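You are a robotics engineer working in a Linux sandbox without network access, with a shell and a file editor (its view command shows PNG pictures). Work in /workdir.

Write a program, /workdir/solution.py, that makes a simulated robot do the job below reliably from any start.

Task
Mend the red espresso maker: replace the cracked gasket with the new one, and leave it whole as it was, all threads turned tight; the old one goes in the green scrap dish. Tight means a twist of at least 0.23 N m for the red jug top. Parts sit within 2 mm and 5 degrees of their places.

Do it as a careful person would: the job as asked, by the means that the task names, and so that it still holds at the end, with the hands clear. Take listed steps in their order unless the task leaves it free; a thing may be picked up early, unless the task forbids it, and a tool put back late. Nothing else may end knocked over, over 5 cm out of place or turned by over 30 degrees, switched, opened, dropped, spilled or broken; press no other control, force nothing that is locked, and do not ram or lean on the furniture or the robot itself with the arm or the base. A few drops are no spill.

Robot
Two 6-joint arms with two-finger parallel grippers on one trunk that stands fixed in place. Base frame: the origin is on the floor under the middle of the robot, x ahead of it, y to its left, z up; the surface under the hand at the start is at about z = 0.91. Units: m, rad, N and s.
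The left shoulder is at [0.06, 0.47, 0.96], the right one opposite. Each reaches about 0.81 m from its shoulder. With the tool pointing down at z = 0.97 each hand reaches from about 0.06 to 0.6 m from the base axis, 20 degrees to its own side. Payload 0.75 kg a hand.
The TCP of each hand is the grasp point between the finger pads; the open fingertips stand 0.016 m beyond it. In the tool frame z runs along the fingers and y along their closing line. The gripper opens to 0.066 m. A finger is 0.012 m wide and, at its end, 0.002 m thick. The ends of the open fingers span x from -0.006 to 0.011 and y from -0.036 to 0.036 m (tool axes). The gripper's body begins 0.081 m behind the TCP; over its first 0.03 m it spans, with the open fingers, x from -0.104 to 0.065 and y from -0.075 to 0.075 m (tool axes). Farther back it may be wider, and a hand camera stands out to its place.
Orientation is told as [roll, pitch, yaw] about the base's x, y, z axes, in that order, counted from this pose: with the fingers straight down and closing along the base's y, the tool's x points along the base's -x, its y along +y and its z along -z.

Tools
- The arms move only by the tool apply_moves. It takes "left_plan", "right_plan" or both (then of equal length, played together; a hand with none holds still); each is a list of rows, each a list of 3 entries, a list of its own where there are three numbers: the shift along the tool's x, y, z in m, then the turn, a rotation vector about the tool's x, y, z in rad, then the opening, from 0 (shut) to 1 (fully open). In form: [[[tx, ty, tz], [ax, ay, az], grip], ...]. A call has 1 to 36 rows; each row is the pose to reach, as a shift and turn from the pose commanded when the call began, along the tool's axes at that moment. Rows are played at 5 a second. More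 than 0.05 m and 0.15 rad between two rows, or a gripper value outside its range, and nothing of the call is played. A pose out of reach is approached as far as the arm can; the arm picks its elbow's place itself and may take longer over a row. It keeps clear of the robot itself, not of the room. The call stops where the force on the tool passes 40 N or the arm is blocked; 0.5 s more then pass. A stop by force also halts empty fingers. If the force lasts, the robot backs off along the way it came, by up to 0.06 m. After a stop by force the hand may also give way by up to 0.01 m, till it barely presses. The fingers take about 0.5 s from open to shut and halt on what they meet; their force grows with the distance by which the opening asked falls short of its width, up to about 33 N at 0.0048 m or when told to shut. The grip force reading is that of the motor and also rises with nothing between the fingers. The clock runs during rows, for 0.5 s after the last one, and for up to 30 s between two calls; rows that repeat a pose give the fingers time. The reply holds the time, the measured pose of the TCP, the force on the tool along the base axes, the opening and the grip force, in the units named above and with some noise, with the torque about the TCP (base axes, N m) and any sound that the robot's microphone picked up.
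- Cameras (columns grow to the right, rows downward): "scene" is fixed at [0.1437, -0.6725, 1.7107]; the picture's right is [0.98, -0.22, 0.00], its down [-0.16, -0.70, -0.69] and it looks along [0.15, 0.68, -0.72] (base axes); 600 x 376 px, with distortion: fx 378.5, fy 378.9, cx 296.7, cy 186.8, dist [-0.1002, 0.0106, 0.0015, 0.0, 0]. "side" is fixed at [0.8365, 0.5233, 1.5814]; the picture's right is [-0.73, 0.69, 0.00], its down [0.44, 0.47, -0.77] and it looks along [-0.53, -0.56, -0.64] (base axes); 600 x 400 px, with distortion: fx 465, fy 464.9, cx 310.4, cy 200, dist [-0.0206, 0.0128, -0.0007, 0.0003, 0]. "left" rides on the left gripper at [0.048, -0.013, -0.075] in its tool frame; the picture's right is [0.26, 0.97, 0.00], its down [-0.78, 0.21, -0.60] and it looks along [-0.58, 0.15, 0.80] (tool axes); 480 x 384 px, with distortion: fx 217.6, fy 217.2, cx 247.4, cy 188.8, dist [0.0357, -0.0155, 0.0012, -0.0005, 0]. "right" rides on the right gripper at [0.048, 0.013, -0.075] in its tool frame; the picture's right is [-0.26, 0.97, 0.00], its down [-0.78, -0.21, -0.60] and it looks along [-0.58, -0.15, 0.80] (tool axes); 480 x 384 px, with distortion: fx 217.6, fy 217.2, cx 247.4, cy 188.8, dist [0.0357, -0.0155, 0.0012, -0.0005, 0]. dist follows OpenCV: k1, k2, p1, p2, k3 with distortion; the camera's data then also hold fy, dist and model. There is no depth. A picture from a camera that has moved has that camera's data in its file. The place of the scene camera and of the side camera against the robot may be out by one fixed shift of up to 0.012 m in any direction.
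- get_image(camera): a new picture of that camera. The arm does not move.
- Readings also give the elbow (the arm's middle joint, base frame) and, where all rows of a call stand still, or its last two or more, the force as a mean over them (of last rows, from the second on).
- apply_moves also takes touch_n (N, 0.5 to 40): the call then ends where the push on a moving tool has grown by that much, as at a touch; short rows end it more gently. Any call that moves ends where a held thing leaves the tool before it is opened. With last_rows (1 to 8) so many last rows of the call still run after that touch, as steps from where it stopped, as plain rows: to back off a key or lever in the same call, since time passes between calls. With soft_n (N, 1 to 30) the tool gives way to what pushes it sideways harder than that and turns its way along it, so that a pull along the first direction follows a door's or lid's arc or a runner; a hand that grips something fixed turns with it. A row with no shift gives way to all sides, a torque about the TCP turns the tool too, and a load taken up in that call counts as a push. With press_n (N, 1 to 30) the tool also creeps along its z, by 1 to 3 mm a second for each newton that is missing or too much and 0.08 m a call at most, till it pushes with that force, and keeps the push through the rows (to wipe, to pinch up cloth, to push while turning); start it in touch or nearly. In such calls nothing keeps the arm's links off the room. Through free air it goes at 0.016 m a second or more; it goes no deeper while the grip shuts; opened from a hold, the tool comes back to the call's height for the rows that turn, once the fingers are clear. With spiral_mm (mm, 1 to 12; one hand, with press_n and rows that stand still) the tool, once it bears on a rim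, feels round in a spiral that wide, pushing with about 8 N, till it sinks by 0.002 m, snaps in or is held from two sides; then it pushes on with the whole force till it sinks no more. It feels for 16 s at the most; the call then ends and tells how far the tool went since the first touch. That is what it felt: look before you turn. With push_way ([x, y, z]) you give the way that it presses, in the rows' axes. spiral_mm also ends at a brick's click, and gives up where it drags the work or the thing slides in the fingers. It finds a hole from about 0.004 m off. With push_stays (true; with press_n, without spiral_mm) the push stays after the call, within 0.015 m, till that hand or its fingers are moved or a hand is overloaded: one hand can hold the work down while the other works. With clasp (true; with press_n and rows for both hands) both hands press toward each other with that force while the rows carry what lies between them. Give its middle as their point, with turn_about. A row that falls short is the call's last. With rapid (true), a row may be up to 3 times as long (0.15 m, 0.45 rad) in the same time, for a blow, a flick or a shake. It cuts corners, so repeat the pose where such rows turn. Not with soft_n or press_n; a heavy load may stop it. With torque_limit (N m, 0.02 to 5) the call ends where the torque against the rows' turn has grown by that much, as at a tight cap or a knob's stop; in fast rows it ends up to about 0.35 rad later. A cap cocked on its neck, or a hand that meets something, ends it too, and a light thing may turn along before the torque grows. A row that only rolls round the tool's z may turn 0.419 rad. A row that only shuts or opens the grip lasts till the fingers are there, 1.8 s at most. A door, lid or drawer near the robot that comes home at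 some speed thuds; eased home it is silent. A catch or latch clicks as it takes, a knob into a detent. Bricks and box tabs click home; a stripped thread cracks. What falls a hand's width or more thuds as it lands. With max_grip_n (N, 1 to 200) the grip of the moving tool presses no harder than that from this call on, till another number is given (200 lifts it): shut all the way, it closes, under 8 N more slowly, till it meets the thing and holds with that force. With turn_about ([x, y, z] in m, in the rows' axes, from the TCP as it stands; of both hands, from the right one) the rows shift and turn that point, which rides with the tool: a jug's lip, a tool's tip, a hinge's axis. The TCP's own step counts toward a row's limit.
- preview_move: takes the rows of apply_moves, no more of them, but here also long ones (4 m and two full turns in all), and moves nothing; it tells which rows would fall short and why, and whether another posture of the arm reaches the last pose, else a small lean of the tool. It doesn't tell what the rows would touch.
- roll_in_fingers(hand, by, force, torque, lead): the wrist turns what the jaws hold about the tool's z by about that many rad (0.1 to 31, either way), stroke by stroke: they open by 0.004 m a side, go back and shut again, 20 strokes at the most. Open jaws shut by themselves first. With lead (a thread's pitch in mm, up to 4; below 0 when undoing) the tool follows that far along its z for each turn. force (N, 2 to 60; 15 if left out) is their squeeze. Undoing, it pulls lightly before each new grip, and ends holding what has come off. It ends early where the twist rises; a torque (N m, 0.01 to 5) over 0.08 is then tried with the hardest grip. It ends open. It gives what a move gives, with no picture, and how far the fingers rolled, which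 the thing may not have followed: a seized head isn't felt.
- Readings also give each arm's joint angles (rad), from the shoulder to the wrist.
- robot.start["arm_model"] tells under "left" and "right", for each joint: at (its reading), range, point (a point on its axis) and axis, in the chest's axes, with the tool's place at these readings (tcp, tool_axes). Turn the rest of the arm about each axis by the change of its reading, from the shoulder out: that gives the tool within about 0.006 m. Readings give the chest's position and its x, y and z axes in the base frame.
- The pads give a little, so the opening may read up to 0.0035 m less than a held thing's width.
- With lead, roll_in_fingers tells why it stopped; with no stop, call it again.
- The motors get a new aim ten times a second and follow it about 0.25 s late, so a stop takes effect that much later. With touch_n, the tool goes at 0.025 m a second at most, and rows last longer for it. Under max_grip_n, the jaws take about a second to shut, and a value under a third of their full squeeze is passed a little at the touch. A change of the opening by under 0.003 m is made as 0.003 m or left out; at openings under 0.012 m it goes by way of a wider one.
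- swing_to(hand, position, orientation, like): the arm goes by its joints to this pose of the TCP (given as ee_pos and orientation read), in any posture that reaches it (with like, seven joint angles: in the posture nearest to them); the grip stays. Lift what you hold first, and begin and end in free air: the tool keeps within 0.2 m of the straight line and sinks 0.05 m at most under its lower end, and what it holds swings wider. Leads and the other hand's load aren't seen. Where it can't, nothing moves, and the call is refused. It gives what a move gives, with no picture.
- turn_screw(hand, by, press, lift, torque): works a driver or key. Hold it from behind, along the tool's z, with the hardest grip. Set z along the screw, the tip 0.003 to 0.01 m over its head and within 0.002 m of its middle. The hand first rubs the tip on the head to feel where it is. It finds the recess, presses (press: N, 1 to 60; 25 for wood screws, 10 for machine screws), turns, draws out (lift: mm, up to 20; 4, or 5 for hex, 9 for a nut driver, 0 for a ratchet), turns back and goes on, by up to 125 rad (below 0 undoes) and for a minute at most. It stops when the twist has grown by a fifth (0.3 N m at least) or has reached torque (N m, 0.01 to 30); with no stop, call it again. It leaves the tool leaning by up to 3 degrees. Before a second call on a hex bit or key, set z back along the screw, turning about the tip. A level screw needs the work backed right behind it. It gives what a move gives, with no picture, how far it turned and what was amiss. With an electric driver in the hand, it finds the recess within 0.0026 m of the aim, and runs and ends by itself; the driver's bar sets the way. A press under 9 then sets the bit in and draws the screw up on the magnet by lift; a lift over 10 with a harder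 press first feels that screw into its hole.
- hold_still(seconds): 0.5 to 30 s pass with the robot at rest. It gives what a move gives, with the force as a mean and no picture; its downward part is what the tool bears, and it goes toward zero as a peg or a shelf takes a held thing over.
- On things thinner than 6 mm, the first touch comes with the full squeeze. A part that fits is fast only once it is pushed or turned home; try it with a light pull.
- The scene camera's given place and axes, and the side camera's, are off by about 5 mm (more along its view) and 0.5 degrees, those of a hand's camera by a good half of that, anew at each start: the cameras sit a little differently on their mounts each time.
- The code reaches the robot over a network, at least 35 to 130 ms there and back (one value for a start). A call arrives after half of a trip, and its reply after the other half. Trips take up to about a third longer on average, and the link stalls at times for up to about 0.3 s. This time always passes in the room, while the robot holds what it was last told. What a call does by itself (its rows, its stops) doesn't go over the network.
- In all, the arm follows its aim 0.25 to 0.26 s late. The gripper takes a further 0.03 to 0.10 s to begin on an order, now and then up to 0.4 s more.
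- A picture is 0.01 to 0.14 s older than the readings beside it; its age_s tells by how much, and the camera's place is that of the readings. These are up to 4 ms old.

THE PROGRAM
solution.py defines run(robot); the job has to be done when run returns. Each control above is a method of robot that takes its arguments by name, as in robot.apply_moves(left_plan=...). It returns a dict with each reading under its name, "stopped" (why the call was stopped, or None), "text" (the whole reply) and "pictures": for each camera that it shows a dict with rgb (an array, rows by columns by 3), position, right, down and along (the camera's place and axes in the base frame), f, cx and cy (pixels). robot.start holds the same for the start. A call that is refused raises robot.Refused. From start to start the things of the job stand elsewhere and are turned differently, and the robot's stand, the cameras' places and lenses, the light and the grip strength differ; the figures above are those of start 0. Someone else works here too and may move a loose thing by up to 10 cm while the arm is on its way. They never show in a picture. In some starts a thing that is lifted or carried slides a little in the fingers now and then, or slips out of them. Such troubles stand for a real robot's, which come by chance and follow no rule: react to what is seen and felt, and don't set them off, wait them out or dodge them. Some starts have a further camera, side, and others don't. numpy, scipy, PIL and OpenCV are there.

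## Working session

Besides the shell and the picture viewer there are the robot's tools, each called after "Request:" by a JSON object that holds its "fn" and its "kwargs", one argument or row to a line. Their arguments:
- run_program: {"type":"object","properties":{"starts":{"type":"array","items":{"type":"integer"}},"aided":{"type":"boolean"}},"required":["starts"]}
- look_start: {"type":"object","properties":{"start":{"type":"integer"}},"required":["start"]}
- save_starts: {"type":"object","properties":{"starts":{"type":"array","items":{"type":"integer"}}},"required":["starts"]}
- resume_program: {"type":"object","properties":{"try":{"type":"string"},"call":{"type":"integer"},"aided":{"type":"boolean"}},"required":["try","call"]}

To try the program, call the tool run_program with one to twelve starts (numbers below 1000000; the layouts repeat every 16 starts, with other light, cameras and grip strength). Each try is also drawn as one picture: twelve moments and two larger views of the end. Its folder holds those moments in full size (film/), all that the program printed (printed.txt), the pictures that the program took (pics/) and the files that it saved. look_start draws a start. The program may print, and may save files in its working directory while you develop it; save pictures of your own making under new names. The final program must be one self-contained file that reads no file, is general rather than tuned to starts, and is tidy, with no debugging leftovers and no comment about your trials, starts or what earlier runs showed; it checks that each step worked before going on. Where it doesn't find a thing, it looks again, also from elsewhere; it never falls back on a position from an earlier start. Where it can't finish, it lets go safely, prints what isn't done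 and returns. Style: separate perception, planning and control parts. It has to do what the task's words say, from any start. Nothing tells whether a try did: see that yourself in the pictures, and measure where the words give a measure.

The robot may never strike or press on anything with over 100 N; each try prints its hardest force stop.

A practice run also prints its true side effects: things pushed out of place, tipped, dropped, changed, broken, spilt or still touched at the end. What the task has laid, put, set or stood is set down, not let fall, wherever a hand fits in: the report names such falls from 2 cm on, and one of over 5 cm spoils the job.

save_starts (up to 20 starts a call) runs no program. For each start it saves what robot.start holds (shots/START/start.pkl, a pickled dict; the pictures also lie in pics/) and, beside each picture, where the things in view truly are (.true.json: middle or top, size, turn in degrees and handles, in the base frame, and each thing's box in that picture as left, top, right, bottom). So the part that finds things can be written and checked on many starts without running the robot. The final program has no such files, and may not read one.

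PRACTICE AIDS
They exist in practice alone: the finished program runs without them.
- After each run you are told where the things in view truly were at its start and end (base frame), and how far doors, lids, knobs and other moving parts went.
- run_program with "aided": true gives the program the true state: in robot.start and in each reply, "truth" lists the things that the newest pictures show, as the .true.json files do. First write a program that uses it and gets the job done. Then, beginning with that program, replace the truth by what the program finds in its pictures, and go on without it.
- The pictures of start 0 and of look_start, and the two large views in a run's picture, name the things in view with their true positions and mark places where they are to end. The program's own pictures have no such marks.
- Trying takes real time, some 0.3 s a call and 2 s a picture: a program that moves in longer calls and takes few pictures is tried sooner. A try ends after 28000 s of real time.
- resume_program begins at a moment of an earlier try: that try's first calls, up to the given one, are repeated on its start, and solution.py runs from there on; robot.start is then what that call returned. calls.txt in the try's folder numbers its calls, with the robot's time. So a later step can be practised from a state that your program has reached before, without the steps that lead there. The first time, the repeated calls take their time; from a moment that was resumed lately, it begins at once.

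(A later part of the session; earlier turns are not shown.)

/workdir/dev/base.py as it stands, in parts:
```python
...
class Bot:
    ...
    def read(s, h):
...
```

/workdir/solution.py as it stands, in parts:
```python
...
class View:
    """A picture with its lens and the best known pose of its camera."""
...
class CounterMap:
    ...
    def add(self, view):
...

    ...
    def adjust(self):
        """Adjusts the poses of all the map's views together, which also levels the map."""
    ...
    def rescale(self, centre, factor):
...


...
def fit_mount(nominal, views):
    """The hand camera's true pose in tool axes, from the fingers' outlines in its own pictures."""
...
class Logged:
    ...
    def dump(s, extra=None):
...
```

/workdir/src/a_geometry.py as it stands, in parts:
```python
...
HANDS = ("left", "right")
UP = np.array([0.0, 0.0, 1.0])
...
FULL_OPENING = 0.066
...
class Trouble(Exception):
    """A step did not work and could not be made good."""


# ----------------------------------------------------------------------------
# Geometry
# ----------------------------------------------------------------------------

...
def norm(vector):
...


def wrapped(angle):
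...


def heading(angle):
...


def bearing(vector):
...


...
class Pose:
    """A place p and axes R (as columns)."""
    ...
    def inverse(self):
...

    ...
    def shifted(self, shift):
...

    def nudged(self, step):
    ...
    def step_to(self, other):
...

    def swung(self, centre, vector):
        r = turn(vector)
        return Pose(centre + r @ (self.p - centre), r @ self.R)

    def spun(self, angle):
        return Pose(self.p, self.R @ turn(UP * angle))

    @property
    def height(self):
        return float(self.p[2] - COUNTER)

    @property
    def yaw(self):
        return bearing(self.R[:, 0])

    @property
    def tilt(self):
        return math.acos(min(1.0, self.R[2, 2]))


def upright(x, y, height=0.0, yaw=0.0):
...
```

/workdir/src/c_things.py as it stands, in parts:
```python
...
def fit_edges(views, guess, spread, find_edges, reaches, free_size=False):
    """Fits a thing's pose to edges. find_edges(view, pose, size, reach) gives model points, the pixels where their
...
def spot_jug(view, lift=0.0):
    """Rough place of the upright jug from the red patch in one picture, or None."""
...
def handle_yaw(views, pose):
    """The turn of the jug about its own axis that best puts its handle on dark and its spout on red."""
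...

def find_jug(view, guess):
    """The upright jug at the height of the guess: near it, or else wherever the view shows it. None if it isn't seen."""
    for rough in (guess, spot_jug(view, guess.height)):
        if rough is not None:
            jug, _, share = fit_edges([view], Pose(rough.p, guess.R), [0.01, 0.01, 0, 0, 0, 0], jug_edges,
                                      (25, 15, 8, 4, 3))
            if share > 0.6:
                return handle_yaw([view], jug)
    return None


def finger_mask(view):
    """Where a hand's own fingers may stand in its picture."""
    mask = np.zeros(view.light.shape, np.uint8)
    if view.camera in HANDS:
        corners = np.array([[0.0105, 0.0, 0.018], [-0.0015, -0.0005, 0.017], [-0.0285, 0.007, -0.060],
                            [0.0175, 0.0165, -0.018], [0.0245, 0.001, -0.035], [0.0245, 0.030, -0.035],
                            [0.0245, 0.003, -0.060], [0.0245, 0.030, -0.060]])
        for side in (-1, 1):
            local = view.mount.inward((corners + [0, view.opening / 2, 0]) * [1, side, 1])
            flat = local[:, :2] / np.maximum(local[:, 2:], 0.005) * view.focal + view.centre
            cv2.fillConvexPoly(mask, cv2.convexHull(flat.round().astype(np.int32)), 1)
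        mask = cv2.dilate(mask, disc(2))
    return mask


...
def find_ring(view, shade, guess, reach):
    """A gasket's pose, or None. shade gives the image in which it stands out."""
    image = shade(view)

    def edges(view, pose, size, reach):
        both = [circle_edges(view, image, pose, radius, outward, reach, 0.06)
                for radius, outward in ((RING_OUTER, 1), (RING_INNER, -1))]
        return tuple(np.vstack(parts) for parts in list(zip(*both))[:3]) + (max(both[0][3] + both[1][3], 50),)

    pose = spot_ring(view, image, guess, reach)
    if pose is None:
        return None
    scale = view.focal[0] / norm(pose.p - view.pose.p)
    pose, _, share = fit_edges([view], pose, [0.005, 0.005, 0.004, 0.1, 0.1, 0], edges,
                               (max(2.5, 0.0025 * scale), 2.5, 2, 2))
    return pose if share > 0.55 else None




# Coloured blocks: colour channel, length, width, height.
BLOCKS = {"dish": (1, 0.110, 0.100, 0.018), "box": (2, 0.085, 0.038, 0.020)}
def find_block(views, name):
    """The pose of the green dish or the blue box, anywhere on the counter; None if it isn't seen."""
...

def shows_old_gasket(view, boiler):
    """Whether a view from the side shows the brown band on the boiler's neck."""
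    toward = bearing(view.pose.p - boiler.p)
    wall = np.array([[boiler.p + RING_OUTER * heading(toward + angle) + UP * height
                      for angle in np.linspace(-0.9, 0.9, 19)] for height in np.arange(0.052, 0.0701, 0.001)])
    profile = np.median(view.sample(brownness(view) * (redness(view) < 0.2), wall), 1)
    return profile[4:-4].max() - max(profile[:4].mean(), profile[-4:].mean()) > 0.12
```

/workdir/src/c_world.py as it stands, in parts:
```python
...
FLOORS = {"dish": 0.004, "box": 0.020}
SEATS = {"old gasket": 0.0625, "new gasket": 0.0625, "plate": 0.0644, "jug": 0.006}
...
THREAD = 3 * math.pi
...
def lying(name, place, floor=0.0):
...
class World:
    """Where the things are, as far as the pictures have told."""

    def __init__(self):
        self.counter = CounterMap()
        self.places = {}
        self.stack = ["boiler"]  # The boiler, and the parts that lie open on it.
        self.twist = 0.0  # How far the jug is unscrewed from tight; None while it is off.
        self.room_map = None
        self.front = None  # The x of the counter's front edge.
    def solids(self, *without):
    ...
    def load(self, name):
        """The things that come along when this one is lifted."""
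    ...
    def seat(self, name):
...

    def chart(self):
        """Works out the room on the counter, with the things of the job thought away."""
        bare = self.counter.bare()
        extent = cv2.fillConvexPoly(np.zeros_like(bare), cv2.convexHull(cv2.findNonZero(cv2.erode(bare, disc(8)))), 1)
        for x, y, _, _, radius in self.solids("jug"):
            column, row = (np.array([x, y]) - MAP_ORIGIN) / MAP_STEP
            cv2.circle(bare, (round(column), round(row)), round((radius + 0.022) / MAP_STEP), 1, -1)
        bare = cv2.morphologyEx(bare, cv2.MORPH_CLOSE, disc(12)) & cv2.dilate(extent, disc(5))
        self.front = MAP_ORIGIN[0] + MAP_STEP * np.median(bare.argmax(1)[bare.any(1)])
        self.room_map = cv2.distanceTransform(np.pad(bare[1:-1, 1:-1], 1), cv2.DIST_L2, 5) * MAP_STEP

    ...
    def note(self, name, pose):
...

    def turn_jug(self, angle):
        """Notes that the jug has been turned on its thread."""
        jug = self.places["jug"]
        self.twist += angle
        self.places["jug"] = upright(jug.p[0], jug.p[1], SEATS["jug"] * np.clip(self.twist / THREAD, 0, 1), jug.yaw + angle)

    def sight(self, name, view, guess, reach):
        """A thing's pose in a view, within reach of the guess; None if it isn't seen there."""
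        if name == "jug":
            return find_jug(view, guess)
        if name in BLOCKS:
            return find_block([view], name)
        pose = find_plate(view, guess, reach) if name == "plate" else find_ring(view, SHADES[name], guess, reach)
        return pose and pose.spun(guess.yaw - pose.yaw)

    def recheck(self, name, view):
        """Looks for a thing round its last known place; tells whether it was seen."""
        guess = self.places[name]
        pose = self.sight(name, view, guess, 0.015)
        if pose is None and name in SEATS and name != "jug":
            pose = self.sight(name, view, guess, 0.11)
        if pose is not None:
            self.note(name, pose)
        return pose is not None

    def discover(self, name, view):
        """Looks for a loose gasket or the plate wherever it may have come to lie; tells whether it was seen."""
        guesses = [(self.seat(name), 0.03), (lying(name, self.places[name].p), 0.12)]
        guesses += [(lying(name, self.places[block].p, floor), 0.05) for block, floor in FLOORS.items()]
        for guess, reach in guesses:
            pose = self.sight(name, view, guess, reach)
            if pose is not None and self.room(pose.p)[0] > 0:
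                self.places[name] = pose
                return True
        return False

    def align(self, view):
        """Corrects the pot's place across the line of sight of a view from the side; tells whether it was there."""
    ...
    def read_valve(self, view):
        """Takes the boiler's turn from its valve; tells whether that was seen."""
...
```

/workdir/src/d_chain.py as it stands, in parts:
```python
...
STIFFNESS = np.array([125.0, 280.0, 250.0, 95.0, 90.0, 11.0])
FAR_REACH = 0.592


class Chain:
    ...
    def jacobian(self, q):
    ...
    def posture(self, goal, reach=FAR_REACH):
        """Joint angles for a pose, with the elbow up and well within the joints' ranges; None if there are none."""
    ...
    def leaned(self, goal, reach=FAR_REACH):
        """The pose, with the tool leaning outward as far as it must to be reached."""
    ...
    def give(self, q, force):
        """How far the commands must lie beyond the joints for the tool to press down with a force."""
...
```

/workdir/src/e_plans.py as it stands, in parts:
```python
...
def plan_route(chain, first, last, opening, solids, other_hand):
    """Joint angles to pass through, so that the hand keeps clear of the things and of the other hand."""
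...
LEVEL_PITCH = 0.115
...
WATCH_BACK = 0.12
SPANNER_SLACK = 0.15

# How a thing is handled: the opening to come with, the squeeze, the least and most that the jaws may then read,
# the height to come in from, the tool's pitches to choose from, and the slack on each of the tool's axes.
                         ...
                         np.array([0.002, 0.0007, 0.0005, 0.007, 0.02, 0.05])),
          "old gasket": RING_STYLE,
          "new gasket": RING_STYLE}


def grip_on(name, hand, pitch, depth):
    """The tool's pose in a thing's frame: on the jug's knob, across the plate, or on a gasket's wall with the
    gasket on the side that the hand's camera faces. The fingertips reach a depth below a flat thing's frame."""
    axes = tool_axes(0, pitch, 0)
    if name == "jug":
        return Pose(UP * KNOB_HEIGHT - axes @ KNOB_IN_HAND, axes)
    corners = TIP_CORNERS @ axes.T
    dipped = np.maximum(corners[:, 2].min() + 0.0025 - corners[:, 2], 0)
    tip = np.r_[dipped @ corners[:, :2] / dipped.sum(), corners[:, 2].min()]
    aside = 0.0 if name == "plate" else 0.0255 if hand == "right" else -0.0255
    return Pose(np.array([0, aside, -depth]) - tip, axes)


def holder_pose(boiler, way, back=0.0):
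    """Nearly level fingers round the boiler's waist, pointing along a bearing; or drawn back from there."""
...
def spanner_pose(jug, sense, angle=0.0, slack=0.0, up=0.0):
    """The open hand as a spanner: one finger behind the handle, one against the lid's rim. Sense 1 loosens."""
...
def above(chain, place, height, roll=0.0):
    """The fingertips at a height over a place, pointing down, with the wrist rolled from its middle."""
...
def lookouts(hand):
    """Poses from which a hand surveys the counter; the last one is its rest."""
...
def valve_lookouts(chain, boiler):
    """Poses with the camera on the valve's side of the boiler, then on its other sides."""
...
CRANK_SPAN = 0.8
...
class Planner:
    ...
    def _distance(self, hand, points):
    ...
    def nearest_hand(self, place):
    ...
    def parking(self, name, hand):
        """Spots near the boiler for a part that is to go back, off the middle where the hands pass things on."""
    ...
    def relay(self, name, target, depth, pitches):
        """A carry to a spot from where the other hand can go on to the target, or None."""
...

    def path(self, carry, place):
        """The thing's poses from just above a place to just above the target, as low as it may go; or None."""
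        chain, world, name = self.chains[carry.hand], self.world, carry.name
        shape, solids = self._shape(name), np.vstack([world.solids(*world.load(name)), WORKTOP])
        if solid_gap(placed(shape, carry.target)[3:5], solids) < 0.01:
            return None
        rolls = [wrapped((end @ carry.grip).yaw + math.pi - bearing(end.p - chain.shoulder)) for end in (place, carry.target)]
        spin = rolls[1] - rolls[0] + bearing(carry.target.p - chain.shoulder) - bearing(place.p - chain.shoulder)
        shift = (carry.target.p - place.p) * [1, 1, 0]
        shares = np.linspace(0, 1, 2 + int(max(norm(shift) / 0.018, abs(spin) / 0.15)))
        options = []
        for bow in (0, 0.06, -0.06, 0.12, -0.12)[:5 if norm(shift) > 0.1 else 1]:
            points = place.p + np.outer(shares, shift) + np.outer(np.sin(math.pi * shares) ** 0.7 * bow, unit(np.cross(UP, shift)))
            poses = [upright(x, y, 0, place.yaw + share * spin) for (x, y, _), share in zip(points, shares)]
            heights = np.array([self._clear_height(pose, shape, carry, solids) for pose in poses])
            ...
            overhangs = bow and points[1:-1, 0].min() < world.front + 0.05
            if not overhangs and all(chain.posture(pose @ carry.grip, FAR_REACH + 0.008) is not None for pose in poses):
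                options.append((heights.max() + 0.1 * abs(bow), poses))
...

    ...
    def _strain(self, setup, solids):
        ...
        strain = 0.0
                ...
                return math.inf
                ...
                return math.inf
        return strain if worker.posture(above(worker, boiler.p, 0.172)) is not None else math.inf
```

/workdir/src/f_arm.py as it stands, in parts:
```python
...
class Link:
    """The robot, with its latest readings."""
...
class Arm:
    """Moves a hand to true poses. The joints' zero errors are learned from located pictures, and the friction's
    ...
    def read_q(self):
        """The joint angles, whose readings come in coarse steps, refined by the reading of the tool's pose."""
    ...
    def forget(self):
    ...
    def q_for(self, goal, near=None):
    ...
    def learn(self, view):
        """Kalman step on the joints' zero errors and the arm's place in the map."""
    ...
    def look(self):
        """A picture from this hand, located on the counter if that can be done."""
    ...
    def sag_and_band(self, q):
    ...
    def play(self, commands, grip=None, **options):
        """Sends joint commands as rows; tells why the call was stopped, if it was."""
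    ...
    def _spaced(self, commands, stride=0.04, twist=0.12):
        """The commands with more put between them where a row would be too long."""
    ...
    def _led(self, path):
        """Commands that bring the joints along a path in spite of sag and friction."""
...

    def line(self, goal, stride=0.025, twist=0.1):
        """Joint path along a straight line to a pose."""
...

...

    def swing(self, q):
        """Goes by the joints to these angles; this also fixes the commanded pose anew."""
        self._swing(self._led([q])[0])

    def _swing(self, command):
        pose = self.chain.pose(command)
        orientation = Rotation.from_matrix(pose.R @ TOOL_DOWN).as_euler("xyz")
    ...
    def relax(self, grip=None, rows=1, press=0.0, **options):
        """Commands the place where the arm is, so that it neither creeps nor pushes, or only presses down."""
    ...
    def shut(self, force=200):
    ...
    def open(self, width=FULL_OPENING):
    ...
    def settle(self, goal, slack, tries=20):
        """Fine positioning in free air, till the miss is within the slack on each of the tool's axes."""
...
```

```bash
cd /workdir; python3 - <<'E'
s=open('src/a_geometry.py').read()
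s=s.replace('''    """A step did not work and could not be made good."""
''','''    """A step did not work and could not be made good."""


class Setback(Trouble):
    """A step did not work, but may be tried again."""
''')
s=s.rstrip('\n')+'''


def levelled(pose):
    return upright(pose.p[0], pose.p[1], pose.height, pose.yaw)


def apart(first, second):
    """The distance between two poses, seen from above."""
    return norm((first.p - second.p)[:2])


'''
open('src/a_geometry.py','w').write(s)

s=open('src/f_arm.py').read()
s=s.replace('''    def swing(self, q):
        """Goes by the joints to these angles; this also fixes the commanded pose anew."""
        self._swing(self._led([q])[0])

    def _swing(self, command):
        pose''','''    def follow(self, poses, rest=1):
        """Goes through poses that lie close together, and stays some rows at the last one."""
        q, path = self.read_q(), []
        for pose in poses:
            q, miss = self.q_for(pose, q)
            if miss > 0.002:
                raise Trouble(f"the {self.hand} arm does not reach")
            path.append(q)
        commands = self._spaced(self._led(path))
        return self.play(commands + commands[-1:] * rest)

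    def move(self, goal, stride=0.015, twist=0.1):
        return self.follow(between(self.pose, goal, stride, twist))

    def rise(self, height, stride=0.01):
        return self.move(self.pose.shifted(UP * height), stride)

    def screw(self, angle, rise, press):
        """Rolls the wrist about the vertical, while the tool presses down and rises with a thread."""
        first = self.read_q()
        last = self.q_for(self.pose.shifted(UP * rise))[0]
        last[5] += math.copysign(angle, angle * self.chain.jacobian(first)[1][5, 5])
        lead = self.chain.give(first, press) - self.sag_and_band(first)[0]
        return self.play(self._spaced([first + lead] * 2 + [last + lead] * 2))

    def swing(self, q):
        """Goes by the joints to these angles; this also fixes the commanded pose anew."""
        command = self._led([q])[0]
        pose''')
a=s.index("    def line(self, goal"); b=s.index("    def follow(")
s=s[:a]+s[b:]
s=s.replace('''    @property
    def balls(self):''','''    @property
    def wrist_torque(self):
        return float(STIFFNESS[5] * abs(self.read_q() - self.command)[5])

    @property
    def balls(self):''')
open('src/f_arm.py','w').write(s.rstrip('\n')+'\n\n\n')

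s=open('src/a_geometry.py').read()
s=s.replace('''def apart(''','''def between(first, last, stride, twist):
    """Poses along the straight way from the first to the last, which is among them."""
    step = first.step_to(last)
    count = max(1, math.ceil(max(norm(step[:3]) / stride, norm(step[3:]) / twist)))
    return [first.nudged(step * k / count) for k in range(1, count + 1)]


def apart(''')
open('src/a_geometry.py','w').write(s)
E
cat > src/g_hands.py <<'E'
# ----------------------------------------------------------------------------
# Control: fetching things and laying them down
# ----------------------------------------------------------------------------

class Hands:
    """Both arms, moving things about."""

    def __init__(self, link, world):
        self.world = world
        self.arms = {hand: Arm(link, hand, world.counter) for hand in HANDS}
        self.planner = Planner(world, {hand: arm.chain for hand, arm in self.arms.items()})
        self.held = None  # The carry that is under way.

    def other(self, arm):
        return self.arms[HANDS[arm.hand == "left"]]

    def travel(self, arm, goal, opening=None):
        """Brings the empty hand through free air to a pose."""
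        errors = arm.errors[:6]
        last = arm.chain.posture(goal.shifted(-arm.errors[6:]), FULL_REACH)
        if last is None:
            raise Setback(f"the {arm.hand} arm does not reach")
        for q in plan_route(arm.chain, arm.read_q() + errors, last, arm.opening, self.world.solids(), self.other(arm).balls):
            arm.swing(q - errors)
        if opening is not None and abs(arm.opening - opening) > 0.003:
            arm.open(opening)

    def retire(self, arm):
        rest = lookouts(arm.hand)[-1]
        if norm(arm.pose.p - rest.p) > 0.03:
            self.travel(arm, rest)

    def search(self, name):
        """Looks from many places for a thing that is not where it was thought to be."""
        for hand, pose in self.planner.vantages(name):
            arm = self.arms[hand]
            self.retire(self.other(arm))
            self.travel(arm, pose)
            if self.world.discover(name, arm.look()):
                return
        raise Trouble(f"the {name} is not to be found")

    def confirm(self, arm, name):
        """Looks at a thing; a setback if it is not about where it was thought to be. Gives its pose."""
        before = self.world.places[name]
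        if not self.world.recheck(name, arm.look()):
            raise Missing(name)
        place = self.world.places[name]
        if apart(place, before) > 0.015 or abs(wrapped(place.yaw - before.yaw)) > 0.35:
            raise Setback(f"the {name} has moved")
        return place if place.tilt > 0.06 else levelled(place)

    def take(self, arm, name, grip):
        """Grips a thing, looking at it on the way in."""
        style = STYLES[name]
        self.travel(arm, (levelled(self.world.places[name]) @ grip).shifted(UP * style.hover), style.opening)
        goal = self.confirm(arm, name) @ grip
        near = goal.shifted(UP * style.near)
        arm.move(near)
        arm.settle(near, 3 * style.slack)
        goal = self.confirm(arm, name) @ grip
        arm.settle(goal, style.slack)
        width = arm.shut(style.force)
        if not style.widths[0] < width < style.widths[1]:
            self.let_go(arm, name)
            raise Misgrip(name, width)

    def let_go(self, arm, name):
        arm.open(STYLES[name].opening)
        arm.rise(STYLES[name].hover)
        self.held = None

    def _guard(self, arm, name, stopped):
        """Checks that a move has left the thing in the fingers."""
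        if arm.opening < STYLES[name].widths[0] - 0.002:
            self.world.dropped(name, arm.pose @ self.held.grip.inverse())
            self.let_go(arm, name)
            raise Missing(name)
        if stopped:
            raise Trouble(f"the arm was stopped with the {name}: {stopped}")

    def _regard(self, arm, name):
        """Looks how the thing sits in the fingers."""
        grip = self.held.grip
        view = arm.look()
        seen = self.world.sight_held(name, view, arm.pose @ grip.inverse())
        if seen is not None:
            self.held = self.held._replace(grip=seen.inverse() @ arm.pose)
        return view

    def deliver(self, carry):
        """Carries the thing that is in the hand to its target, and lays it down."""
        arm, name, world = self.arms[carry.hand], carry.name, self.world
        style, place = STYLES[name], levelled(world.places[name])
        self.held = carry._replace(grip=place.inverse() @ arm.pose)
        path = self.planner.path(carry, place)
        world.lifted(name)
        poses = [pose @ self.held.grip for pose in path]
        self._guard(arm, name, arm.follow(between(arm.pose, poses[0], 0.008, 0.1) + poses[1:]))
        self._regard(arm, name)
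        target = carry.target
        seated = apart(target, world.places["boiler"]) < 0.01 and name != "jug" or world.twist is None and apart(target, world.places["boiler"]) < 0.01
        near = target.shifted(UP * (style.seat_near if seated else 0.008))
        self._guard(arm, name, arm.move(near @ self.held.grip))
        arm.settle(near @ self.held.grip, 3 * style.slack)
        self._regard(arm, name)
        if name == "jug":
            if seated:
                arm.settle(near @ self.held.grip, SEAT_SLACK)
            arm.move(target.shifted(UP * -0.002) @ self.held.grip, 0.003)
            self._regard(arm, name)
            height = (arm.pose @ self.held.grip.inverse()).height - target.height
            say("jug height", height)
        else:
            arm.settle(target.shifted(UP * style.drop) @ self.held.grip, SEAT_SLACK if seated else 2 * style.slack)
        self._guard(arm, name, None)
        self.let_go(arm, name)
        world.laid(name, target, seated)
        self.confirm(arm, name)

    def bring(self, name, targets, depth=0.002, keep_turn=False):
        """Brings a thing to one of the places that targets() lists, the best first."""
        for _ in range(8):
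            try:
                carry, last_leg = self.planner.leg(name, targets(), depth, keep_turn)
                arm = self.arms[carry.hand]
                say("carry", name, carry.hand, last_leg, carry.target)
                self.retire(self.other(arm))
                self.take(arm, name, carry.grip)
                self.deliver(carry)
                if last_leg:
                    return arm
            except Missing as missing:
                say("missing", missing.name)
                self.search(missing.name)
            except Misgrip as misgrip:
                say("misgrip", misgrip.width)
                depth += 0.0004 if misgrip.width < STYLES[name].widths[0] else -0.0004
            except Setback as setback:
                say("setback", setback)
        raise Trouble(f"the {name} could not be brought to its place")


E
cat > src/h_job.py <<'E'
# ----------------------------------------------------------------------------
# Control: the job
# ----------------------------------------------------------------------------

HOLD_SLACK = np.array([0.0007, 0.0007, 0.001, 0.015, 0.015, 0.02])
HOLD_WIDTHS = (0.0595, 0.0629)
CRANK_SLACK = np.array([0.0015, 0.001, 0.0015, 0.015, 0.015, 0.03])
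TIGHT_TORQUE = 0.65
LOOSENING_TORQUE = 1.6
LONGEST_STROKE = 5.2
SNUG = math.radians(35)


class Job:
    def __init__(self, robot):
        self.link, self.world = Link(robot), World()
        self.hands = Hands(self.link, self.world)
        self.arms, self.planner = self.hands.arms, self.hands.planner
        self.home = None

    def steps(self):
        return [("find the things", self.survey),
                ("take the jug off", self.take_jug_off),
                ("lay the filter plate aside", self.park_plate),
                ("put the cracked gasket in the dish", self.scrap_gasket),
                ("fit the new gasket", self.fit_gasket),
                ("put the filter plate back", self.fit_plate),
                ("put the jug back", self.fit_jug),
                ("screw the jug tight", self.tighten),
                ("stand the pot where it stood", self.restore)]

    # Finding the things

    def survey(self):
        world, counter = self.world, self.world.counter
        counter.add(View("scene", self.link.robot.start["pictures"]["scene"]))
        for arm in self.arms.values():
            views = []
            for pose in lookouts(arm.hand):
                arm.swing(arm.chain.posture(pose))
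                views.append(arm.look())
                if views[-1].located:
                    counter.add(views[-1])
            arm.mount = fit_mount(arm.nominal_mount, views) or arm.mount
            for view in views:
                view.mount = arm.mount
        counter.adjust()
        self._relearn()
        jug = next(filter(None, (find_jug(view, None) for view in counter.views[::-1])), None)
        if jug is None:
            raise Trouble("the red espresso maker is not to be found")
        world.note("jug", jug)
        arm = self.arms[self.planner.nearest_hand(jug.p)]
        self.hands.travel(arm, arm.chain.leaned(above(arm.chain, jug.p, 0.185)))
        view = arm.look()
        counter.add(view)
        jug, size, share = fit_edges([view], jug, [0.03, 0.03, 0, 0, 0, 0], jug_edges, (25, 15, 8, 4, 3), True)
        say("size", size, share)
        counter.rescale(jug.p, 1 / size)
        self._relearn()
        world.note("jug", handle_yaw([view], jug))
        for name in BLOCKS:
            world.places[name] = find_block(counter.views, name)
        world.places["new gasket"] = lying("new gasket", world.places["box"].p, FLOORS["box"])
        world.chart()
        self.home = world.places["boiler"]

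    def _relearn(self):
        for arm in self.arms.values():
            arm.forget()
            for view in self.world.counter.views:
                if view.camera == arm.hand:
                    arm.learn(view)

    # Two hands at the pot

    def arrange(self):
        """Stands the pot so that both hands can work at it."""
        world = self.world
        setup = self.planner.setup(self.home)
        say("setup", setup.worker, setup.boiler, math.degrees(setup.way))
        boiler = world.places["boiler"]
        if apart(boiler, setup.boiler) > 0.002 or abs(wrapped(boiler.yaw - setup.boiler.yaw)) > 0.02:
            self.hands.bring("jug", lambda: [world.jug_on(setup.boiler)], keep_turn=True)
        return setup

    def hold_boiler(self, setup):
        world, arm = self.world, self.arms[setup.helper]
        self.hands.travel(arm, holder_pose(world.places["boiler"], setup.way, WATCH_BACK), FULL_OPENING)
        for back, ease in ((0.06, 4), (0.04, 2), (0.018, 1), (0.0, 1)):
            if not world.align(arm.look()):
                raise Missing("jug")
            goal = holder_pose(world.places["boiler"], setup.way, back)
            arm.move(goal, 0.003 + back / 5)
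            arm.settle(goal, ease * HOLD_SLACK)
        width = arm.shut()
        say("holder", width)
        if not HOLD_WIDTHS[0] < width < HOLD_WIDTHS[1]:
            self.release_boiler(setup)
            raise Setback("the fingers did not close on the boiler's waist")
        arm.relax(rows=3, press=13)

    def release_boiler(self, setup):
        arm = self.arms[setup.helper]
        arm.open()
        way = [holder_pose(self.world.places["boiler"], setup.way, back) for back in np.arange(0.008, WATCH_BACK, 0.008)]
        arm.follow(way)

    def crank(self, arm, sense, span, limit):
        """Turns the jug with the open hand as a spanner, till the torque passes a limit. Gives the last torque."""
        hands = self.hands
        hands.travel(arm, arm.chain.leaned(spanner_pose(self.world.places["jug"], sense, 0, SPANNER_SLACK, 0.05)), FULL_OPENING)
        for up in (0.022, 0.0):
            jug = hands.confirm(arm, "jug")
            goal = spanner_pose(jug, sense, 0, SPANNER_SLACK, up)
            arm.move(goal, 0.005 + up / 4)
            arm.settle(goal, CRANK_SLACK)
        arm.move(spanner_pose(jug, sense), twist=0.04)
        angle, torque = 0.0, 0.0
        while angle < span and torque < limit:
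            step = 0.09 if sense > 0 or torque < 0.25 else 0.03
            arm.follow([spanner_pose(jug, sense, angle + step * share) for share in (1 / 3, 2 / 3, 1)], rest=2)
            angle, torque = angle + step, arm.wrist_torque
            say("crank", angle, torque, self.hands.other(arm).opening)
        angle = sense * wrapped(arm.pose.yaw - spanner_pose(jug, sense).yaw)
        self.world.turn_jug(sense * angle)
        arm.move(spanner_pose(jug, sense, angle, SPANNER_SLACK), twist=0.05)
        arm.move(arm.chain.leaned(spanner_pose(jug, sense, angle, SPANNER_SLACK, 0.04)), 0.008)
        return torque

    def twirl(self, arm, angle, press):
        """Turns the jug by its knob in one stroke, and keeps hold of it."""
        jug = self.world.places["jug"]
        spin = bearing(jug.p - arm.chain.shoulder) - angle / 2 - jug.yaw
        self.hands.take(arm, "jug", Pose([0, 0, 0]).spun(spin) @ grip_on("jug", arm.hand, 0, 0))
        before = arm.pose.height
        arm.screw(angle, SEATS["jug"] * angle / THREAD, press)
        say("twirl", angle, arm.wrist_torque, arm.pose.height - before)
        self.world.turn_jug(angle)

    def take_jug_off(self):
        world, hands = self.world, self.hands
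        setup = self.arrange()
        worker, helper = self.arms[setup.worker], self.arms[setup.helper]
        self.hold_boiler(setup)
        self.crank(worker, 1, CRANK_SPAN, LOOSENING_TORQUE)
        stroke = (THREAD + 0.6 - world.twist) / 2
        self.twirl(worker, stroke, 4)
        hands.let_go(worker, "jug")
        self.twirl(worker, stroke, 4)
        worker.relax()
        before = worker.pose.height - helper.pose.height
        grip = world.places["jug"].inverse() @ worker.pose
        worker.rise(0.016, 0.003)
        say("lifted", worker.pose.height - helper.pose.height - before)
        self.release_boiler(setup)
        hands.retire(helper)
        world.opened(worker.pose @ grip.inverse())
        carries = (self.planner.carry(worker.hand, "jug", spot, 0, grip=grip) for spot in self.planner.parking("jug", worker.hand))
        hands.deliver(next(filter(None, carries)))

    # The parts

    def park_plate(self):
        hand = self.planner.nearest_hand(self.world.places["boiler"].p)
        self.hands.bring("plate", lambda: self.planner.parking("plate", hand), 0.0012)

    def scrap_gasket(self):
        world = self.world
        self.hands.bring("old gasket", lambda: [lying("old gasket", world.places["dish"].p, FLOORS["dish"])], 0.0009)

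    def fit_gasket(self):
        arm = self.hands.bring("new gasket", lambda: [self.world.seat("new gasket")])
        self.centre(arm, "new gasket")

    def fit_plate(self):
        arm = self.hands.bring("plate", lambda: [self.world.seat("plate")], 0.0012)
        self.centre(arm, "plate")

    def centre(self, arm, name):
        """Lines a part up with the boiler's neck, by closing the fingers lightly on both, twice crosswise."""
        for roll in (-math.pi / 4, math.pi / 4):
            self.hands.travel(arm, above(arm.chain, self.world.places["boiler"].p, 0.075, roll), FULL_OPENING)
            self.hands.confirm(arm, name)
            goal = above(arm.chain, self.world.places["boiler"].p, 0.0565, roll)
            arm.settle(goal.shifted(UP * 0.012), 3 * HOLD_SLACK)
            arm.move(goal, 0.004)
            arm.settle(goal, np.array([0.001, 0.0007, 0.001, 0.01, 0.02, 0.1]))
            say("centre", arm.shut(5))
            arm.open()
            arm.rise(0.02)
        self.hands.confirm(arm, name)

    def fit_jug(self):
        self.hands.bring("jug", lambda: [self.world.seat("jug").spun(THREAD)], keep_turn=True)

    def tighten(self):
        world, hands = self.world, self.hands
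        arm = self.arms[self.planner.nearest_hand(world.places["jug"].p)]
        stroke = (SNUG - world.twist) / 2
        for _ in range(2):
            self.twirl(arm, stroke, 12)
            hands.let_go(arm, "jug")
        for pose in valve_lookouts(arm.chain, world.places["boiler"]):
            hands.travel(arm, pose)
            view = arm.look()
            if world.recheck("jug", view) and world.read_valve(view):
                break
        say("twist", math.degrees(world.twist))
        setup = self.arrange()
        self.hold_boiler(setup)
        torque = self.crank(self.arms[setup.worker], -1, world.twist + 0.3, TIGHT_TORQUE)
        say("tight", torque, math.degrees(world.twist))
        self.release_boiler(setup)
        hands.retire(self.arms[setup.helper])

    def restore(self):
        world = self.world
        boiler = world.places["boiler"]
        if apart(boiler, self.home) > 0.02 or abs(wrapped(boiler.yaw - self.home.yaw)) > 0.25:
            self.hands.bring("jug", lambda: [world.jug_on(self.home)], keep_turn=True)

    def withdraw(self):
        for arm in self.arms.values():
            self.hands.retire(arm)


E
python3 - <<'E'
s=open('/workdir/src/a_geometry.py').read()
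s=s.replace('''    """A step did not work, but may be tried again."""
''','''    """A step did not work, but may be tried again."""


class Missing(Setback):
    def __init__(self, name):
        super().__init__(f"the {name} is not where it was")
        self.name = name


class Misgrip(Setback):
    def __init__(self, name, width):
        super().__init__(f"the fingers did not close rightly on the {name}")
        self.width = width
''')
open('/workdir/src/a_geometry.py','w').write(s)

s=open('/workdir/src/d_chain.py').read()
s=s.replace("FAR_REACH = 0.592\n","FAR_REACH, FULL_REACH = 0.592, 0.603\n")
open('/workdir/src/d_chain.py','w').write(s)

s=open('/workdir/src/c_things.py').read()
a=s.index("def find_jug("); b=s.index("def finger_mask")
s=s[:a]+'''def find_jug(view, guess):
    """The upright jug at the height of the guess: near it, or else wherever the view shows it. None if it isn't seen."""
    for rough in filter(None, (guess, spot_jug(view, guess.height if guess else 0.0))):
        jug, _, share = fit_edges([view], Pose(rough.p, (guess or rough).R), [0.01, 0.01, 0, 0, 0, 0], jug_edges,
                                  (25, 15, 8, 4, 3))
        if share > 0.6:
            return handle_yaw([view], jug)
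    return None


'''+s[b:]
a=s.index("def shows_old_gasket")
s=s[:a]
s=s.replace("    return pose if share > 0.55 else None\n\n\n\n\n","    return pose if share > 0.55 else None\n\n\n")
open('/workdir/src/c_things.py','w').write(s)

s=open('/workdir/src/c_world.py').read()
s=s.replace('''    def chart(self):''','''    def jug_on(self, boiler):
        """The jug's pose as it is now screwed on, for a pose of the boiler."""
        return boiler.shifted(UP * SEATS["jug"] * np.clip(self.twist / THREAD, 0, 1)).spun(self.twist)

    def chart(self):''')
a=s.index("    def turn_jug("); b=s.index("    def sight(")
s=s[:a]+'''    def turn_jug(self, angle):
        """Notes that the jug has been turned on its thread."""
        self.twist += angle
        self.places["jug"] = self.jug_on(self.places["boiler"])

    def opened(self, jug):
        """Notes that the jug has come off, and lays bare the parts that were shut in."""
        self.twist, self.places["jug"] = None, jug
        for name in ("old gasket", "plate"):
            self.laid(name, self.seat(name), True)

    def lifted(self, name):
        if name in self.stack:
            self.stack.remove(name)

    def dropped(self, name, pose):
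        self.note(name, lying(self.load(name)[-1], pose.p).spun(pose.yaw))

    def laid(self, name, pose, seated):
        if seated and name == "jug":
            self.twist = THREAD
            self.places = {part: place for part, place in self.places.items() if part not in self.stack[1:]}
            del self.stack[1:]
        self.note(name, pose)
        if seated and name != "jug":
            self.stack.append(name)

    def sight_held(self, name, view, guess):
        """The pose of a thing in the fingers, which may have slid from the guess; None if it isn't seen."""
        if name != "jug":
            return self.sight(name, view, guess, 0.008)
        jug, _, share = fit_edges([view], guess, [0.003, 0.003, 0.003, 0, 0, 0], jug_edges, (15, 8, 4, 3))
        return jug if share > 0.6 else None

'''+s[b:]
open('/workdir/src/c_world.py','w').write(s+'\n\n')

s=open('/workdir/src/e_plans.py').read()
a=s.index("# How a thing is handled"); b=s.index("def grip_on")
s=s[:a]+'''# How a thing is handled: the opening to come with, the squeeze, the least and most that the jaws may then read, the
# heights of the first and last look on the way in, that of the last look over its seat, that from which it is let
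# go, the tool's pitches to choose from, and the slack on each of the tool's axes.
Style = namedtuple("Style", "opening force widths hover near seat_near drop pitches slack")
FLAT_PITCHES = [LEVEL_PITCH + lean for lean in (0, 0.15, -0.15, 0.3, -0.3, 0.45)]
RING_STYLE = Style(0.016, 12, (0.0035, 0.0049), 0.03, 0.005, 0.006, 0.0015, FLAT_PITCHES,
                   np.array([0.002, 0.0007, 0.0003, 0.01, 0.02, 0.05]))
STYLES = {"jug": Style(0.033, 200, (0.013, 0.017), 0.028, 0.004, 0.016, 0.0, [0, -0.15, -0.3, -0.45, -0.6],
                       np.array([0.001, 0.001, 0.0012, 0.008, 0.008, 0.05])),
          "plate": Style(FULL_OPENING, 10, (0.053, 0.0575), 0.025, 0.007, 0.005, 0.0005, FLAT_PITCHES,
                         np.array([0.002, 0.0007, 0.0005, 0.007, 0.02, 0.05])),
          "old gasket": RING_STYLE,
          "new gasket": RING_STYLE}
SEAT_SLACK = np.array([0.0005, 0.0005, 0.0006, 0.005, 0.005, 0.05])


'''+s[b:]
s=s.replace("FAR_REACH + 0.008","FULL_REACH - 0.003")
s=s.replace('''    def path(self, carry, place):''','''    def leg(self, name, targets, depth, keep_turn):
        """The next carry that brings a thing toward one of the targets, and whether it is the last."""
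        for pitches in (4, 6):
            for target in targets:
                for hand in sorted(HANDS, key=lambda hand: self._distance(hand, target.p)[0]):
                    carry = self.carry(hand, name, target, depth, keep_turn, pitches=pitches)
                    if carry:
                        return carry, True
            carry = self.relay(name, targets[0], depth, pitches) if targets else None
            if carry:
                return carry, False
        raise Trouble(f"no hand can bring the {name} to its place")

    def vantages(self, name):
        """Hands and their poses from which to search for a thing, the most promising first."""
        last = self.world.places[name].p
        for place in [last] + [last + 0.1 * heading(angle) for angle in np.radians(np.arange(0, 360, 60))]:
            hand = self.nearest_hand(place)
            pose = self.chains[hand].leaned(above(self.chains[hand], place, 0.185))
            if self.chains[hand].posture(pose) is not None:
                yield hand, pose

    def path(self, carry, place):''')
s=s.replace('''        return strain if worker.posture(above(worker, boiler.p, 0.172)) is not None else math.inf''','''        if worker.posture(above(worker, boiler.p, 0.172)) is None:
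            return math.inf
        return strain if any(self.carry(hand, "jug", self.world.jug_on(boiler), 0, True) for hand in HANDS) else math.inf''')
open('/workdir/src/e_plans.py','w').write(s.rstrip('\n')+'\n\n\n')
E
cat > dev/hook2.py <<'E'
import pickle, time, glob, traceback, sys
np.set_printoptions(suppress=True, linewidth=200, precision=4)
class Logged:
    def __init__(s, robot):
        s.r = robot; s.start = robot.start; s.Refused = robot.Refused; s.n = 0; s.pics = 0; s.truth = s.start.get('truth'); s.log = []
    def __getattr__(s, name):
        if name.startswith('__'): raise AttributeError(name)
        def f(**k):
            s.n += 1; s.pics += name == 'get_image'
            r = getattr(s.r, name)(**k)
            s.log.append((s.n, name, {a: b for a, b in k.items() if 'plan' not in a}, {a: b for a, b in r.items() if a != 'pictures'}))
            if r.get('truth'): s.truth = r['truth']
            if r.get('stopped'): say('STOPPED', r['stopped'][:150])
            t = r.get('text', '')
            for line in t.splitlines():
                if 'sound' in line.lower() or 'heard' in line.lower() or 'microphone' in line.lower(): say('SOUND', line[:150])
            return r
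        return f
    def __getstate__(s): return {'n': s.n, 'pics': s.pics}
    def __setstate__(s, d): s.__dict__.update(d)
ROBOT = None; VIEWS = []
def fmt(step): return '%s mm %s deg' % ((step[:3] * 1000).round(1), np.degrees(step[3:]).round(1))
def fpose(P): return '(%.1f %.1f h%.1f t%.1f y%.0f)' % (P.p[0] * 1000, P.p[1] * 1000, P.height * 1000, math.degrees(P.tilt), math.degrees(P.yaw))
def say(*a):
    print(ROBOT.n if ROBOT else '', *[fpose(x) if isinstance(x, Pose) else '%.4f' % x if isinstance(x, float) else x for x in a], flush=True)
TRUE_NAMES = {'jug': 'red jug top', 'boiler': 'two-cup boiler', 'plate': 'plate', 'old gasket': 'cracked', 'new gasket': 'new gasket', 'dish': 'dish', 'box': 'box'}
def truth(name):
    for t in (ROBOT.truth or []) if ROBOT else []:
        if TRUE_NAMES[name] in t['name']: return 'T %s y%s t%s %s' % (t.get('centre'), t.get('yaw'), t.get('tilt'), t.get('foot_top_z'))
    return ''
def _wrap(cls, name, after):
    old = getattr(cls, name)
    def new(self, *a, **k):
        n = ROBOT.n if ROBOT else 0; r = old(self, *a, **k); after(self, a, r, n); return r
    setattr(cls, name, new)
def _look(arm, a, v, n):
    v.n = ROBOT.n; v.truth = ROBOT.truth; v.tool = arm.pose; VIEWS.append(v)
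    if not v.located: say('   not located', arm.hand)
_wrap(Arm, 'look', _look)
_wrap(Arm, 'settle', lambda arm, a, r, n: (VERBOSE or not r or ROBOT.n - n > 6) and say('   settle', r, ROBOT.n - n, fmt(arm.miss(a[0]))))
_wrap(Arm, 'shut', lambda arm, a, r, n: VERBOSE and say('   shut', r))
_wrap(World, 'recheck', lambda w, a, r, n: (VERBOSE or not r) and say('   recheck', a[0], r, w.places[a[0]], truth(a[0])))
_wrap(World, 'discover', lambda w, a, r, n: say('   discover', a[0], r, w.places.get(a[0]), truth(a[0])))
_wrap(World, 'align', lambda w, a, r, n: (VERBOSE or not r) and say('   align', r, w.places['boiler'], truth('boiler')))
_wrap(World, 'sight_held', lambda w, a, r, n: (VERBOSE or not r) and say('   held', a[0], r, 'guess', a[2], truth(a[0])))
def view_state(v): return {k: x for k, x in v.__dict__.items() if k not in ('smooth', 'light', 'colour')}
def view_restore(v, d):
    v.__dict__.update(d); v.smooth = cv2.GaussianBlur(v.rgb.astype(np.float32), (0, 0), 0.6); v.light = v.smooth.mean(2); v.colour = v.smooth / (v.level * np.exp(v.tint))
View.__getstate__ = view_state; View.__setstate__ = view_restore
class Dumper(pickle.Pickler):
    def persistent_id(s, o): return o.__name__ if isinstance(o, type) and globals().get(o.__name__) is o else None
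class Loader(pickle.Unpickler):
    def persistent_load(s, n): return globals()[n]
def _flat(o): return (_make, (type(o).__name__,), o.__getstate__() if type(o).__name__ in ('View', 'Logged') else o.__dict__)
def to_plain(o, memo):
    n = type(o).__name__
    if id(o) in memo: return memo[id(o)]
    if globals().get(n) is type(o):
        if isinstance(o, tuple): return {'__tuple': n, 'v': [to_plain(x, memo) for x in o]}
        r = memo[id(o)] = {'__class': n}
        d = o.__getstate__() if n in ('View', 'Logged') else o.__dict__
        r['d'] = {k: (None if n == 'Link' and k == 'readings' else to_plain(x, memo)) for k, x in d.items()}; return r
    if isinstance(o, dict):
        r = memo[id(o)] = {}; r.update({k: to_plain(x, memo) for k, x in o.items()}); return r
    if isinstance(o, list): return [to_plain(x, memo) for x in o]
    return o
def from_plain(o, memo):
    if id(o) in memo: return memo[id(o)]
    if isinstance(o, dict):
        if '__tuple' in o: return globals()[o['__tuple']](*[from_plain(x, memo) for x in o['v']])
        if '__class' in o:
            c = globals()[o['__class']]; r = memo[id(o)] = c.__new__(c); d = {k: from_plain(x, memo) for k, x in o['d'].items()}
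            r.__setstate__(d) if o['__class'] in ('View', 'Logged') else r.__dict__.update(d); return r
        r = memo[id(o)] = {}; r.update({k: from_plain(x, memo) for k, x in o.items()}); return r
    if isinstance(o, list): return [from_plain(x, memo) for x in o]
    return o
def save(o, f): pickle.dump(to_plain(o, {}), open(f, 'wb'))
def fetch(f): return from_plain(pickle.load(open(f, 'rb')), {})
def run(robot):
    global ROBOT
    ROBOT = Logged(robot); t0 = time.time(); first = 0
    if RESUME:
        first = RESUME[1]; job = fetch(glob.glob('/workdir/runs/%s*' % RESUME[0])[0] + '/state%d.pkl' % first)
        ROBOT.n = job.link.robot.n; job.link.robot = ROBOT; job.link.readings = robot.start
    else: job = Job(ROBOT)
    try:
        for k, (what, step) in list(enumerate(job.steps()))[first:LAST + 1]:
            say('== STEP', k, what, 'pics', ROBOT.pics, '%.0fs' % (time.time() - t0), 'clock', job.link.readings['clock']); save(job, 'state%d.pkl' % k); step()
        save(job, 'state%d.pkl' % (k + 1)); say('== DONE', 'pics', ROBOT.pics, '%.0fs' % (time.time() - t0))
    except Trouble as e: say('== TROUBLE', e); print(''.join(traceback.format_tb(e.__traceback__)[-3:]))
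    except Exception: traceback.print_exc(file=sys.stdout, limit=-4)
    finally:
        save(VIEWS, 'views.pkl'); pickle.dump(ROBOT.log, open('log.pkl', 'wb')); save(job, 'stateX.pkl')
    if LAST >= 8: job.withdraw()
E
cat > dev/mk.sh <<'E'
#!/bin/bash
# mk.sh VERBOSE [RESUME] [LAST] [extra file]
cd /workdir
(cat src/*.py; echo "VERBOSE = ${1:-0}; RESUME = ${2:-None}; LAST = ${3:-99}"; cat dev/hook2.py; [ -n "$4" ] && cat $4) > solution.py
python3 -m py_compile solution.py && python3 -m pyflakes solution.py 2>/dev/null | head
E
chmod +x dev/mk.sh
cat > dev/lib.py <<'E'
import glob
VERBOSE=0; RESUME=None; LAST=99
for f in sorted(glob.glob('/workdir/src/*.py')) + ['/workdir/dev/hook2.py']:
    exec(compile(open(f).read(), f, 'exec'))
E
dev/mk.sh 1; python3 dev/pl.py 5 | sed 's/ top [0-9]* 0.0s//g; s/pitch //g' | cut -c1-260
```

```text
5 right move 159 turn -136 way -18 strain 0.00 0.6s
    jug: r -0.60 to (0.305,-0.105) | jug: r 0.00 to (0.350,-0.225) | plate: r 0.11 to (0.290,-0.345) | old gasket: l 0.41 to (0.459,0.182) | new gasket: r 0.12 to (0.305,-0.105) | plate: r 0.11 to (0.305,-0.105) | jug: r 0.00 to (0.305,-0.105) | jug: r -0.60 t
```

Request:
{"fn": "run_program", "kwargs": {
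  "starts": [0],
  "aided": true
}}

```text
start 0: the program crashed; ended at 91 s after 64 calls; force stops 1, the hardest at 40 N; side effects: sp boiler is still touched; sp top is still touched; picture: runs/030_start0/film.png
truly, at the start (base frame, m): two-cup boiler middle [0.379, 0.115, 0.939], turned -136.0 degrees; new gasket middle [0.442, -0.023, 0.932], turned -96.0 degrees; red jug top middle [0.387, 0.123, 1.013], turned -136.0 degrees; scrap top [0.485, 0.299, 0.914], turned 148.0 degrees; green scrap dish middle [0.485, 0.299, 0.919], turned 148.0 degrees; spares box middle [0.442, -0.023, 0.92], turned -96.0 degrees; kitchen scale tare button middle [0.664, 0.185, 0.929], slid to -0.0 (shut 0.0, open 0.002)
truly, at the end (base frame, m): two-cup boiler middle [0.36, 0.116, 0.94], turned -160.0 degrees; new gasket middle [0.442, -0.023, 0.932], turned -96.0 degrees; red jug top middle [0.373, 0.119, 1.014], turned -160.0 degrees; scrap top [0.485, 0.299, 0.914], turned 148.0 degrees; spares box middle [0.442, -0.023, 0.92], turned -96.0 degrees; green scrap dish middle [0.485, 0.299, 0.919], turned 148.0 degrees; pantry cupboard drawer middle [0.54, 0.285, 0.781], slid to 0.0 (shut 0.0, open 0.475); kitchen scale tare button middle [0.664, 0.185, 0.929], slid to -0.0 (shut 0.0, open 0.002); saucer middle [0.7, 0.05, 0.918], turned -90.0 degrees; top cutlery unit drawer middle [0.54, -0.148, 0.78], slid to 0.0 (shut 0.0, open 0.475); saucer middle [0.68, -0.09, 0.918], turned -90.0 degrees; kitchen scale middle [0.75, 0.24, 0.919], turned -90.0 degrees; second cutlery unit drawer middle [0.54, -0.148, 0.637], slid to 0.0 (shut 0.0, open 0.475)
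truly, parts that move: kitchen scale tare button slides from 0 (shut) to 2 (open) mm: -0 at the start, -0 to -0 on the way, -0 at the end; top cutlery unit drawer slides from 0 (shut) to 475 (open) mm: 0 at the start, 0 to 0 on the way, 0 at the end; pantry cupboard drawer slides from 0 (shut) to 475 (open) mm: 0 at the start, 0 to 0 on the way, 0 at the end; second cutlery unit drawer slides from 0 (shut) to 475 (open) mm: 0 at the start, 0 to 0 on the way, 0 at the end
gn True (379.1 123.6 h0.0 t0.0 y16) T [0.377, 0.117, 0.939] y-164.0 t0 [0.91, 0.968]
55    settle True 6 [-0.5  0.4  0.9] mm [-0.2 -0.1 -0. ] deg
56    shut 0.0622
56 holder 0.0622
61    recheck jug False (379.1 123.6 h0.0 t0.0 y16) T [0.388, 0.118, 1.013] y-164.0 t0 [0.959, 1.066]
61 == TROUBLE the jug is not where it was
  File "solution.py", line 1950, in take_jug_off
    self.crank(worker, 1, CRANK_SPAN, LOOSENING_TORQUE)
    ~~~~~~~~~~^^^^^^^^^^^^^^^^^^^^^^^^^^^^^^^^^^^^^^^^^
  File "solution.py", line 1918, in crank
    jug = hands.confirm(arm, "jug")
  File "solution.py", line 1708, in confirm
    raise Missing(name)

63 STOPPED stopped (right hand): the force on the tool passed its limit at 40 N (the readings are from after the stop); the commanded pose is now the measured on
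Traceback (most recent call last):
  File "solution.py", line 1451, in call
    reply = getattr(self.robot, name)(**arguments)
  File "solution.py", line 2042, in f
    r = getattr(s.r, name)(**k)
Refused: it found no way there; nothing moved

During handling of the above exception, another exception occurred:

Traceback (most recent call last):
  File "solution.py", line 2126, in run
    if LAST >= 8: job.withdraw()
                  ~~~~~~~~~~~~^^
  File "solution.py", line 2029, in withdraw
    self.hands.retire(arm)
    ~~~~~~~~~~~~~~~~~^^^^^
  File "solution.py", line 1692, in retire
    self.travel(arm, rest)
    ~~~~~~~~~~~^^^^^^^^^^^
  File "solution.py", line 1685, in travel
    arm.swing(q - errors)
    ~~~~~~~~~^^^^^^^^^^^^
  File "solution.py", line 1618, in swing
    self.link.call("swing_to", hand=self.hand, position=pose.p.tolist(), orientation=orientation.tolist(),
    ~~~~~~~~~~~~~~^^^^^^^^^^^^^^^^^^^^^^^^^^^^^^^^^^^^^^^^^^^^^^^^^^^^^^^^^^^^^^^^^^^^^^^^^^^^^^^^^^^^^^^^
  File "solution.py", line 1453, in call
    raise Trouble(f"{name} was refused: {refusal}")
<run_path>.Trouble: swing_to was refused: it found no way there; nothing moved
```

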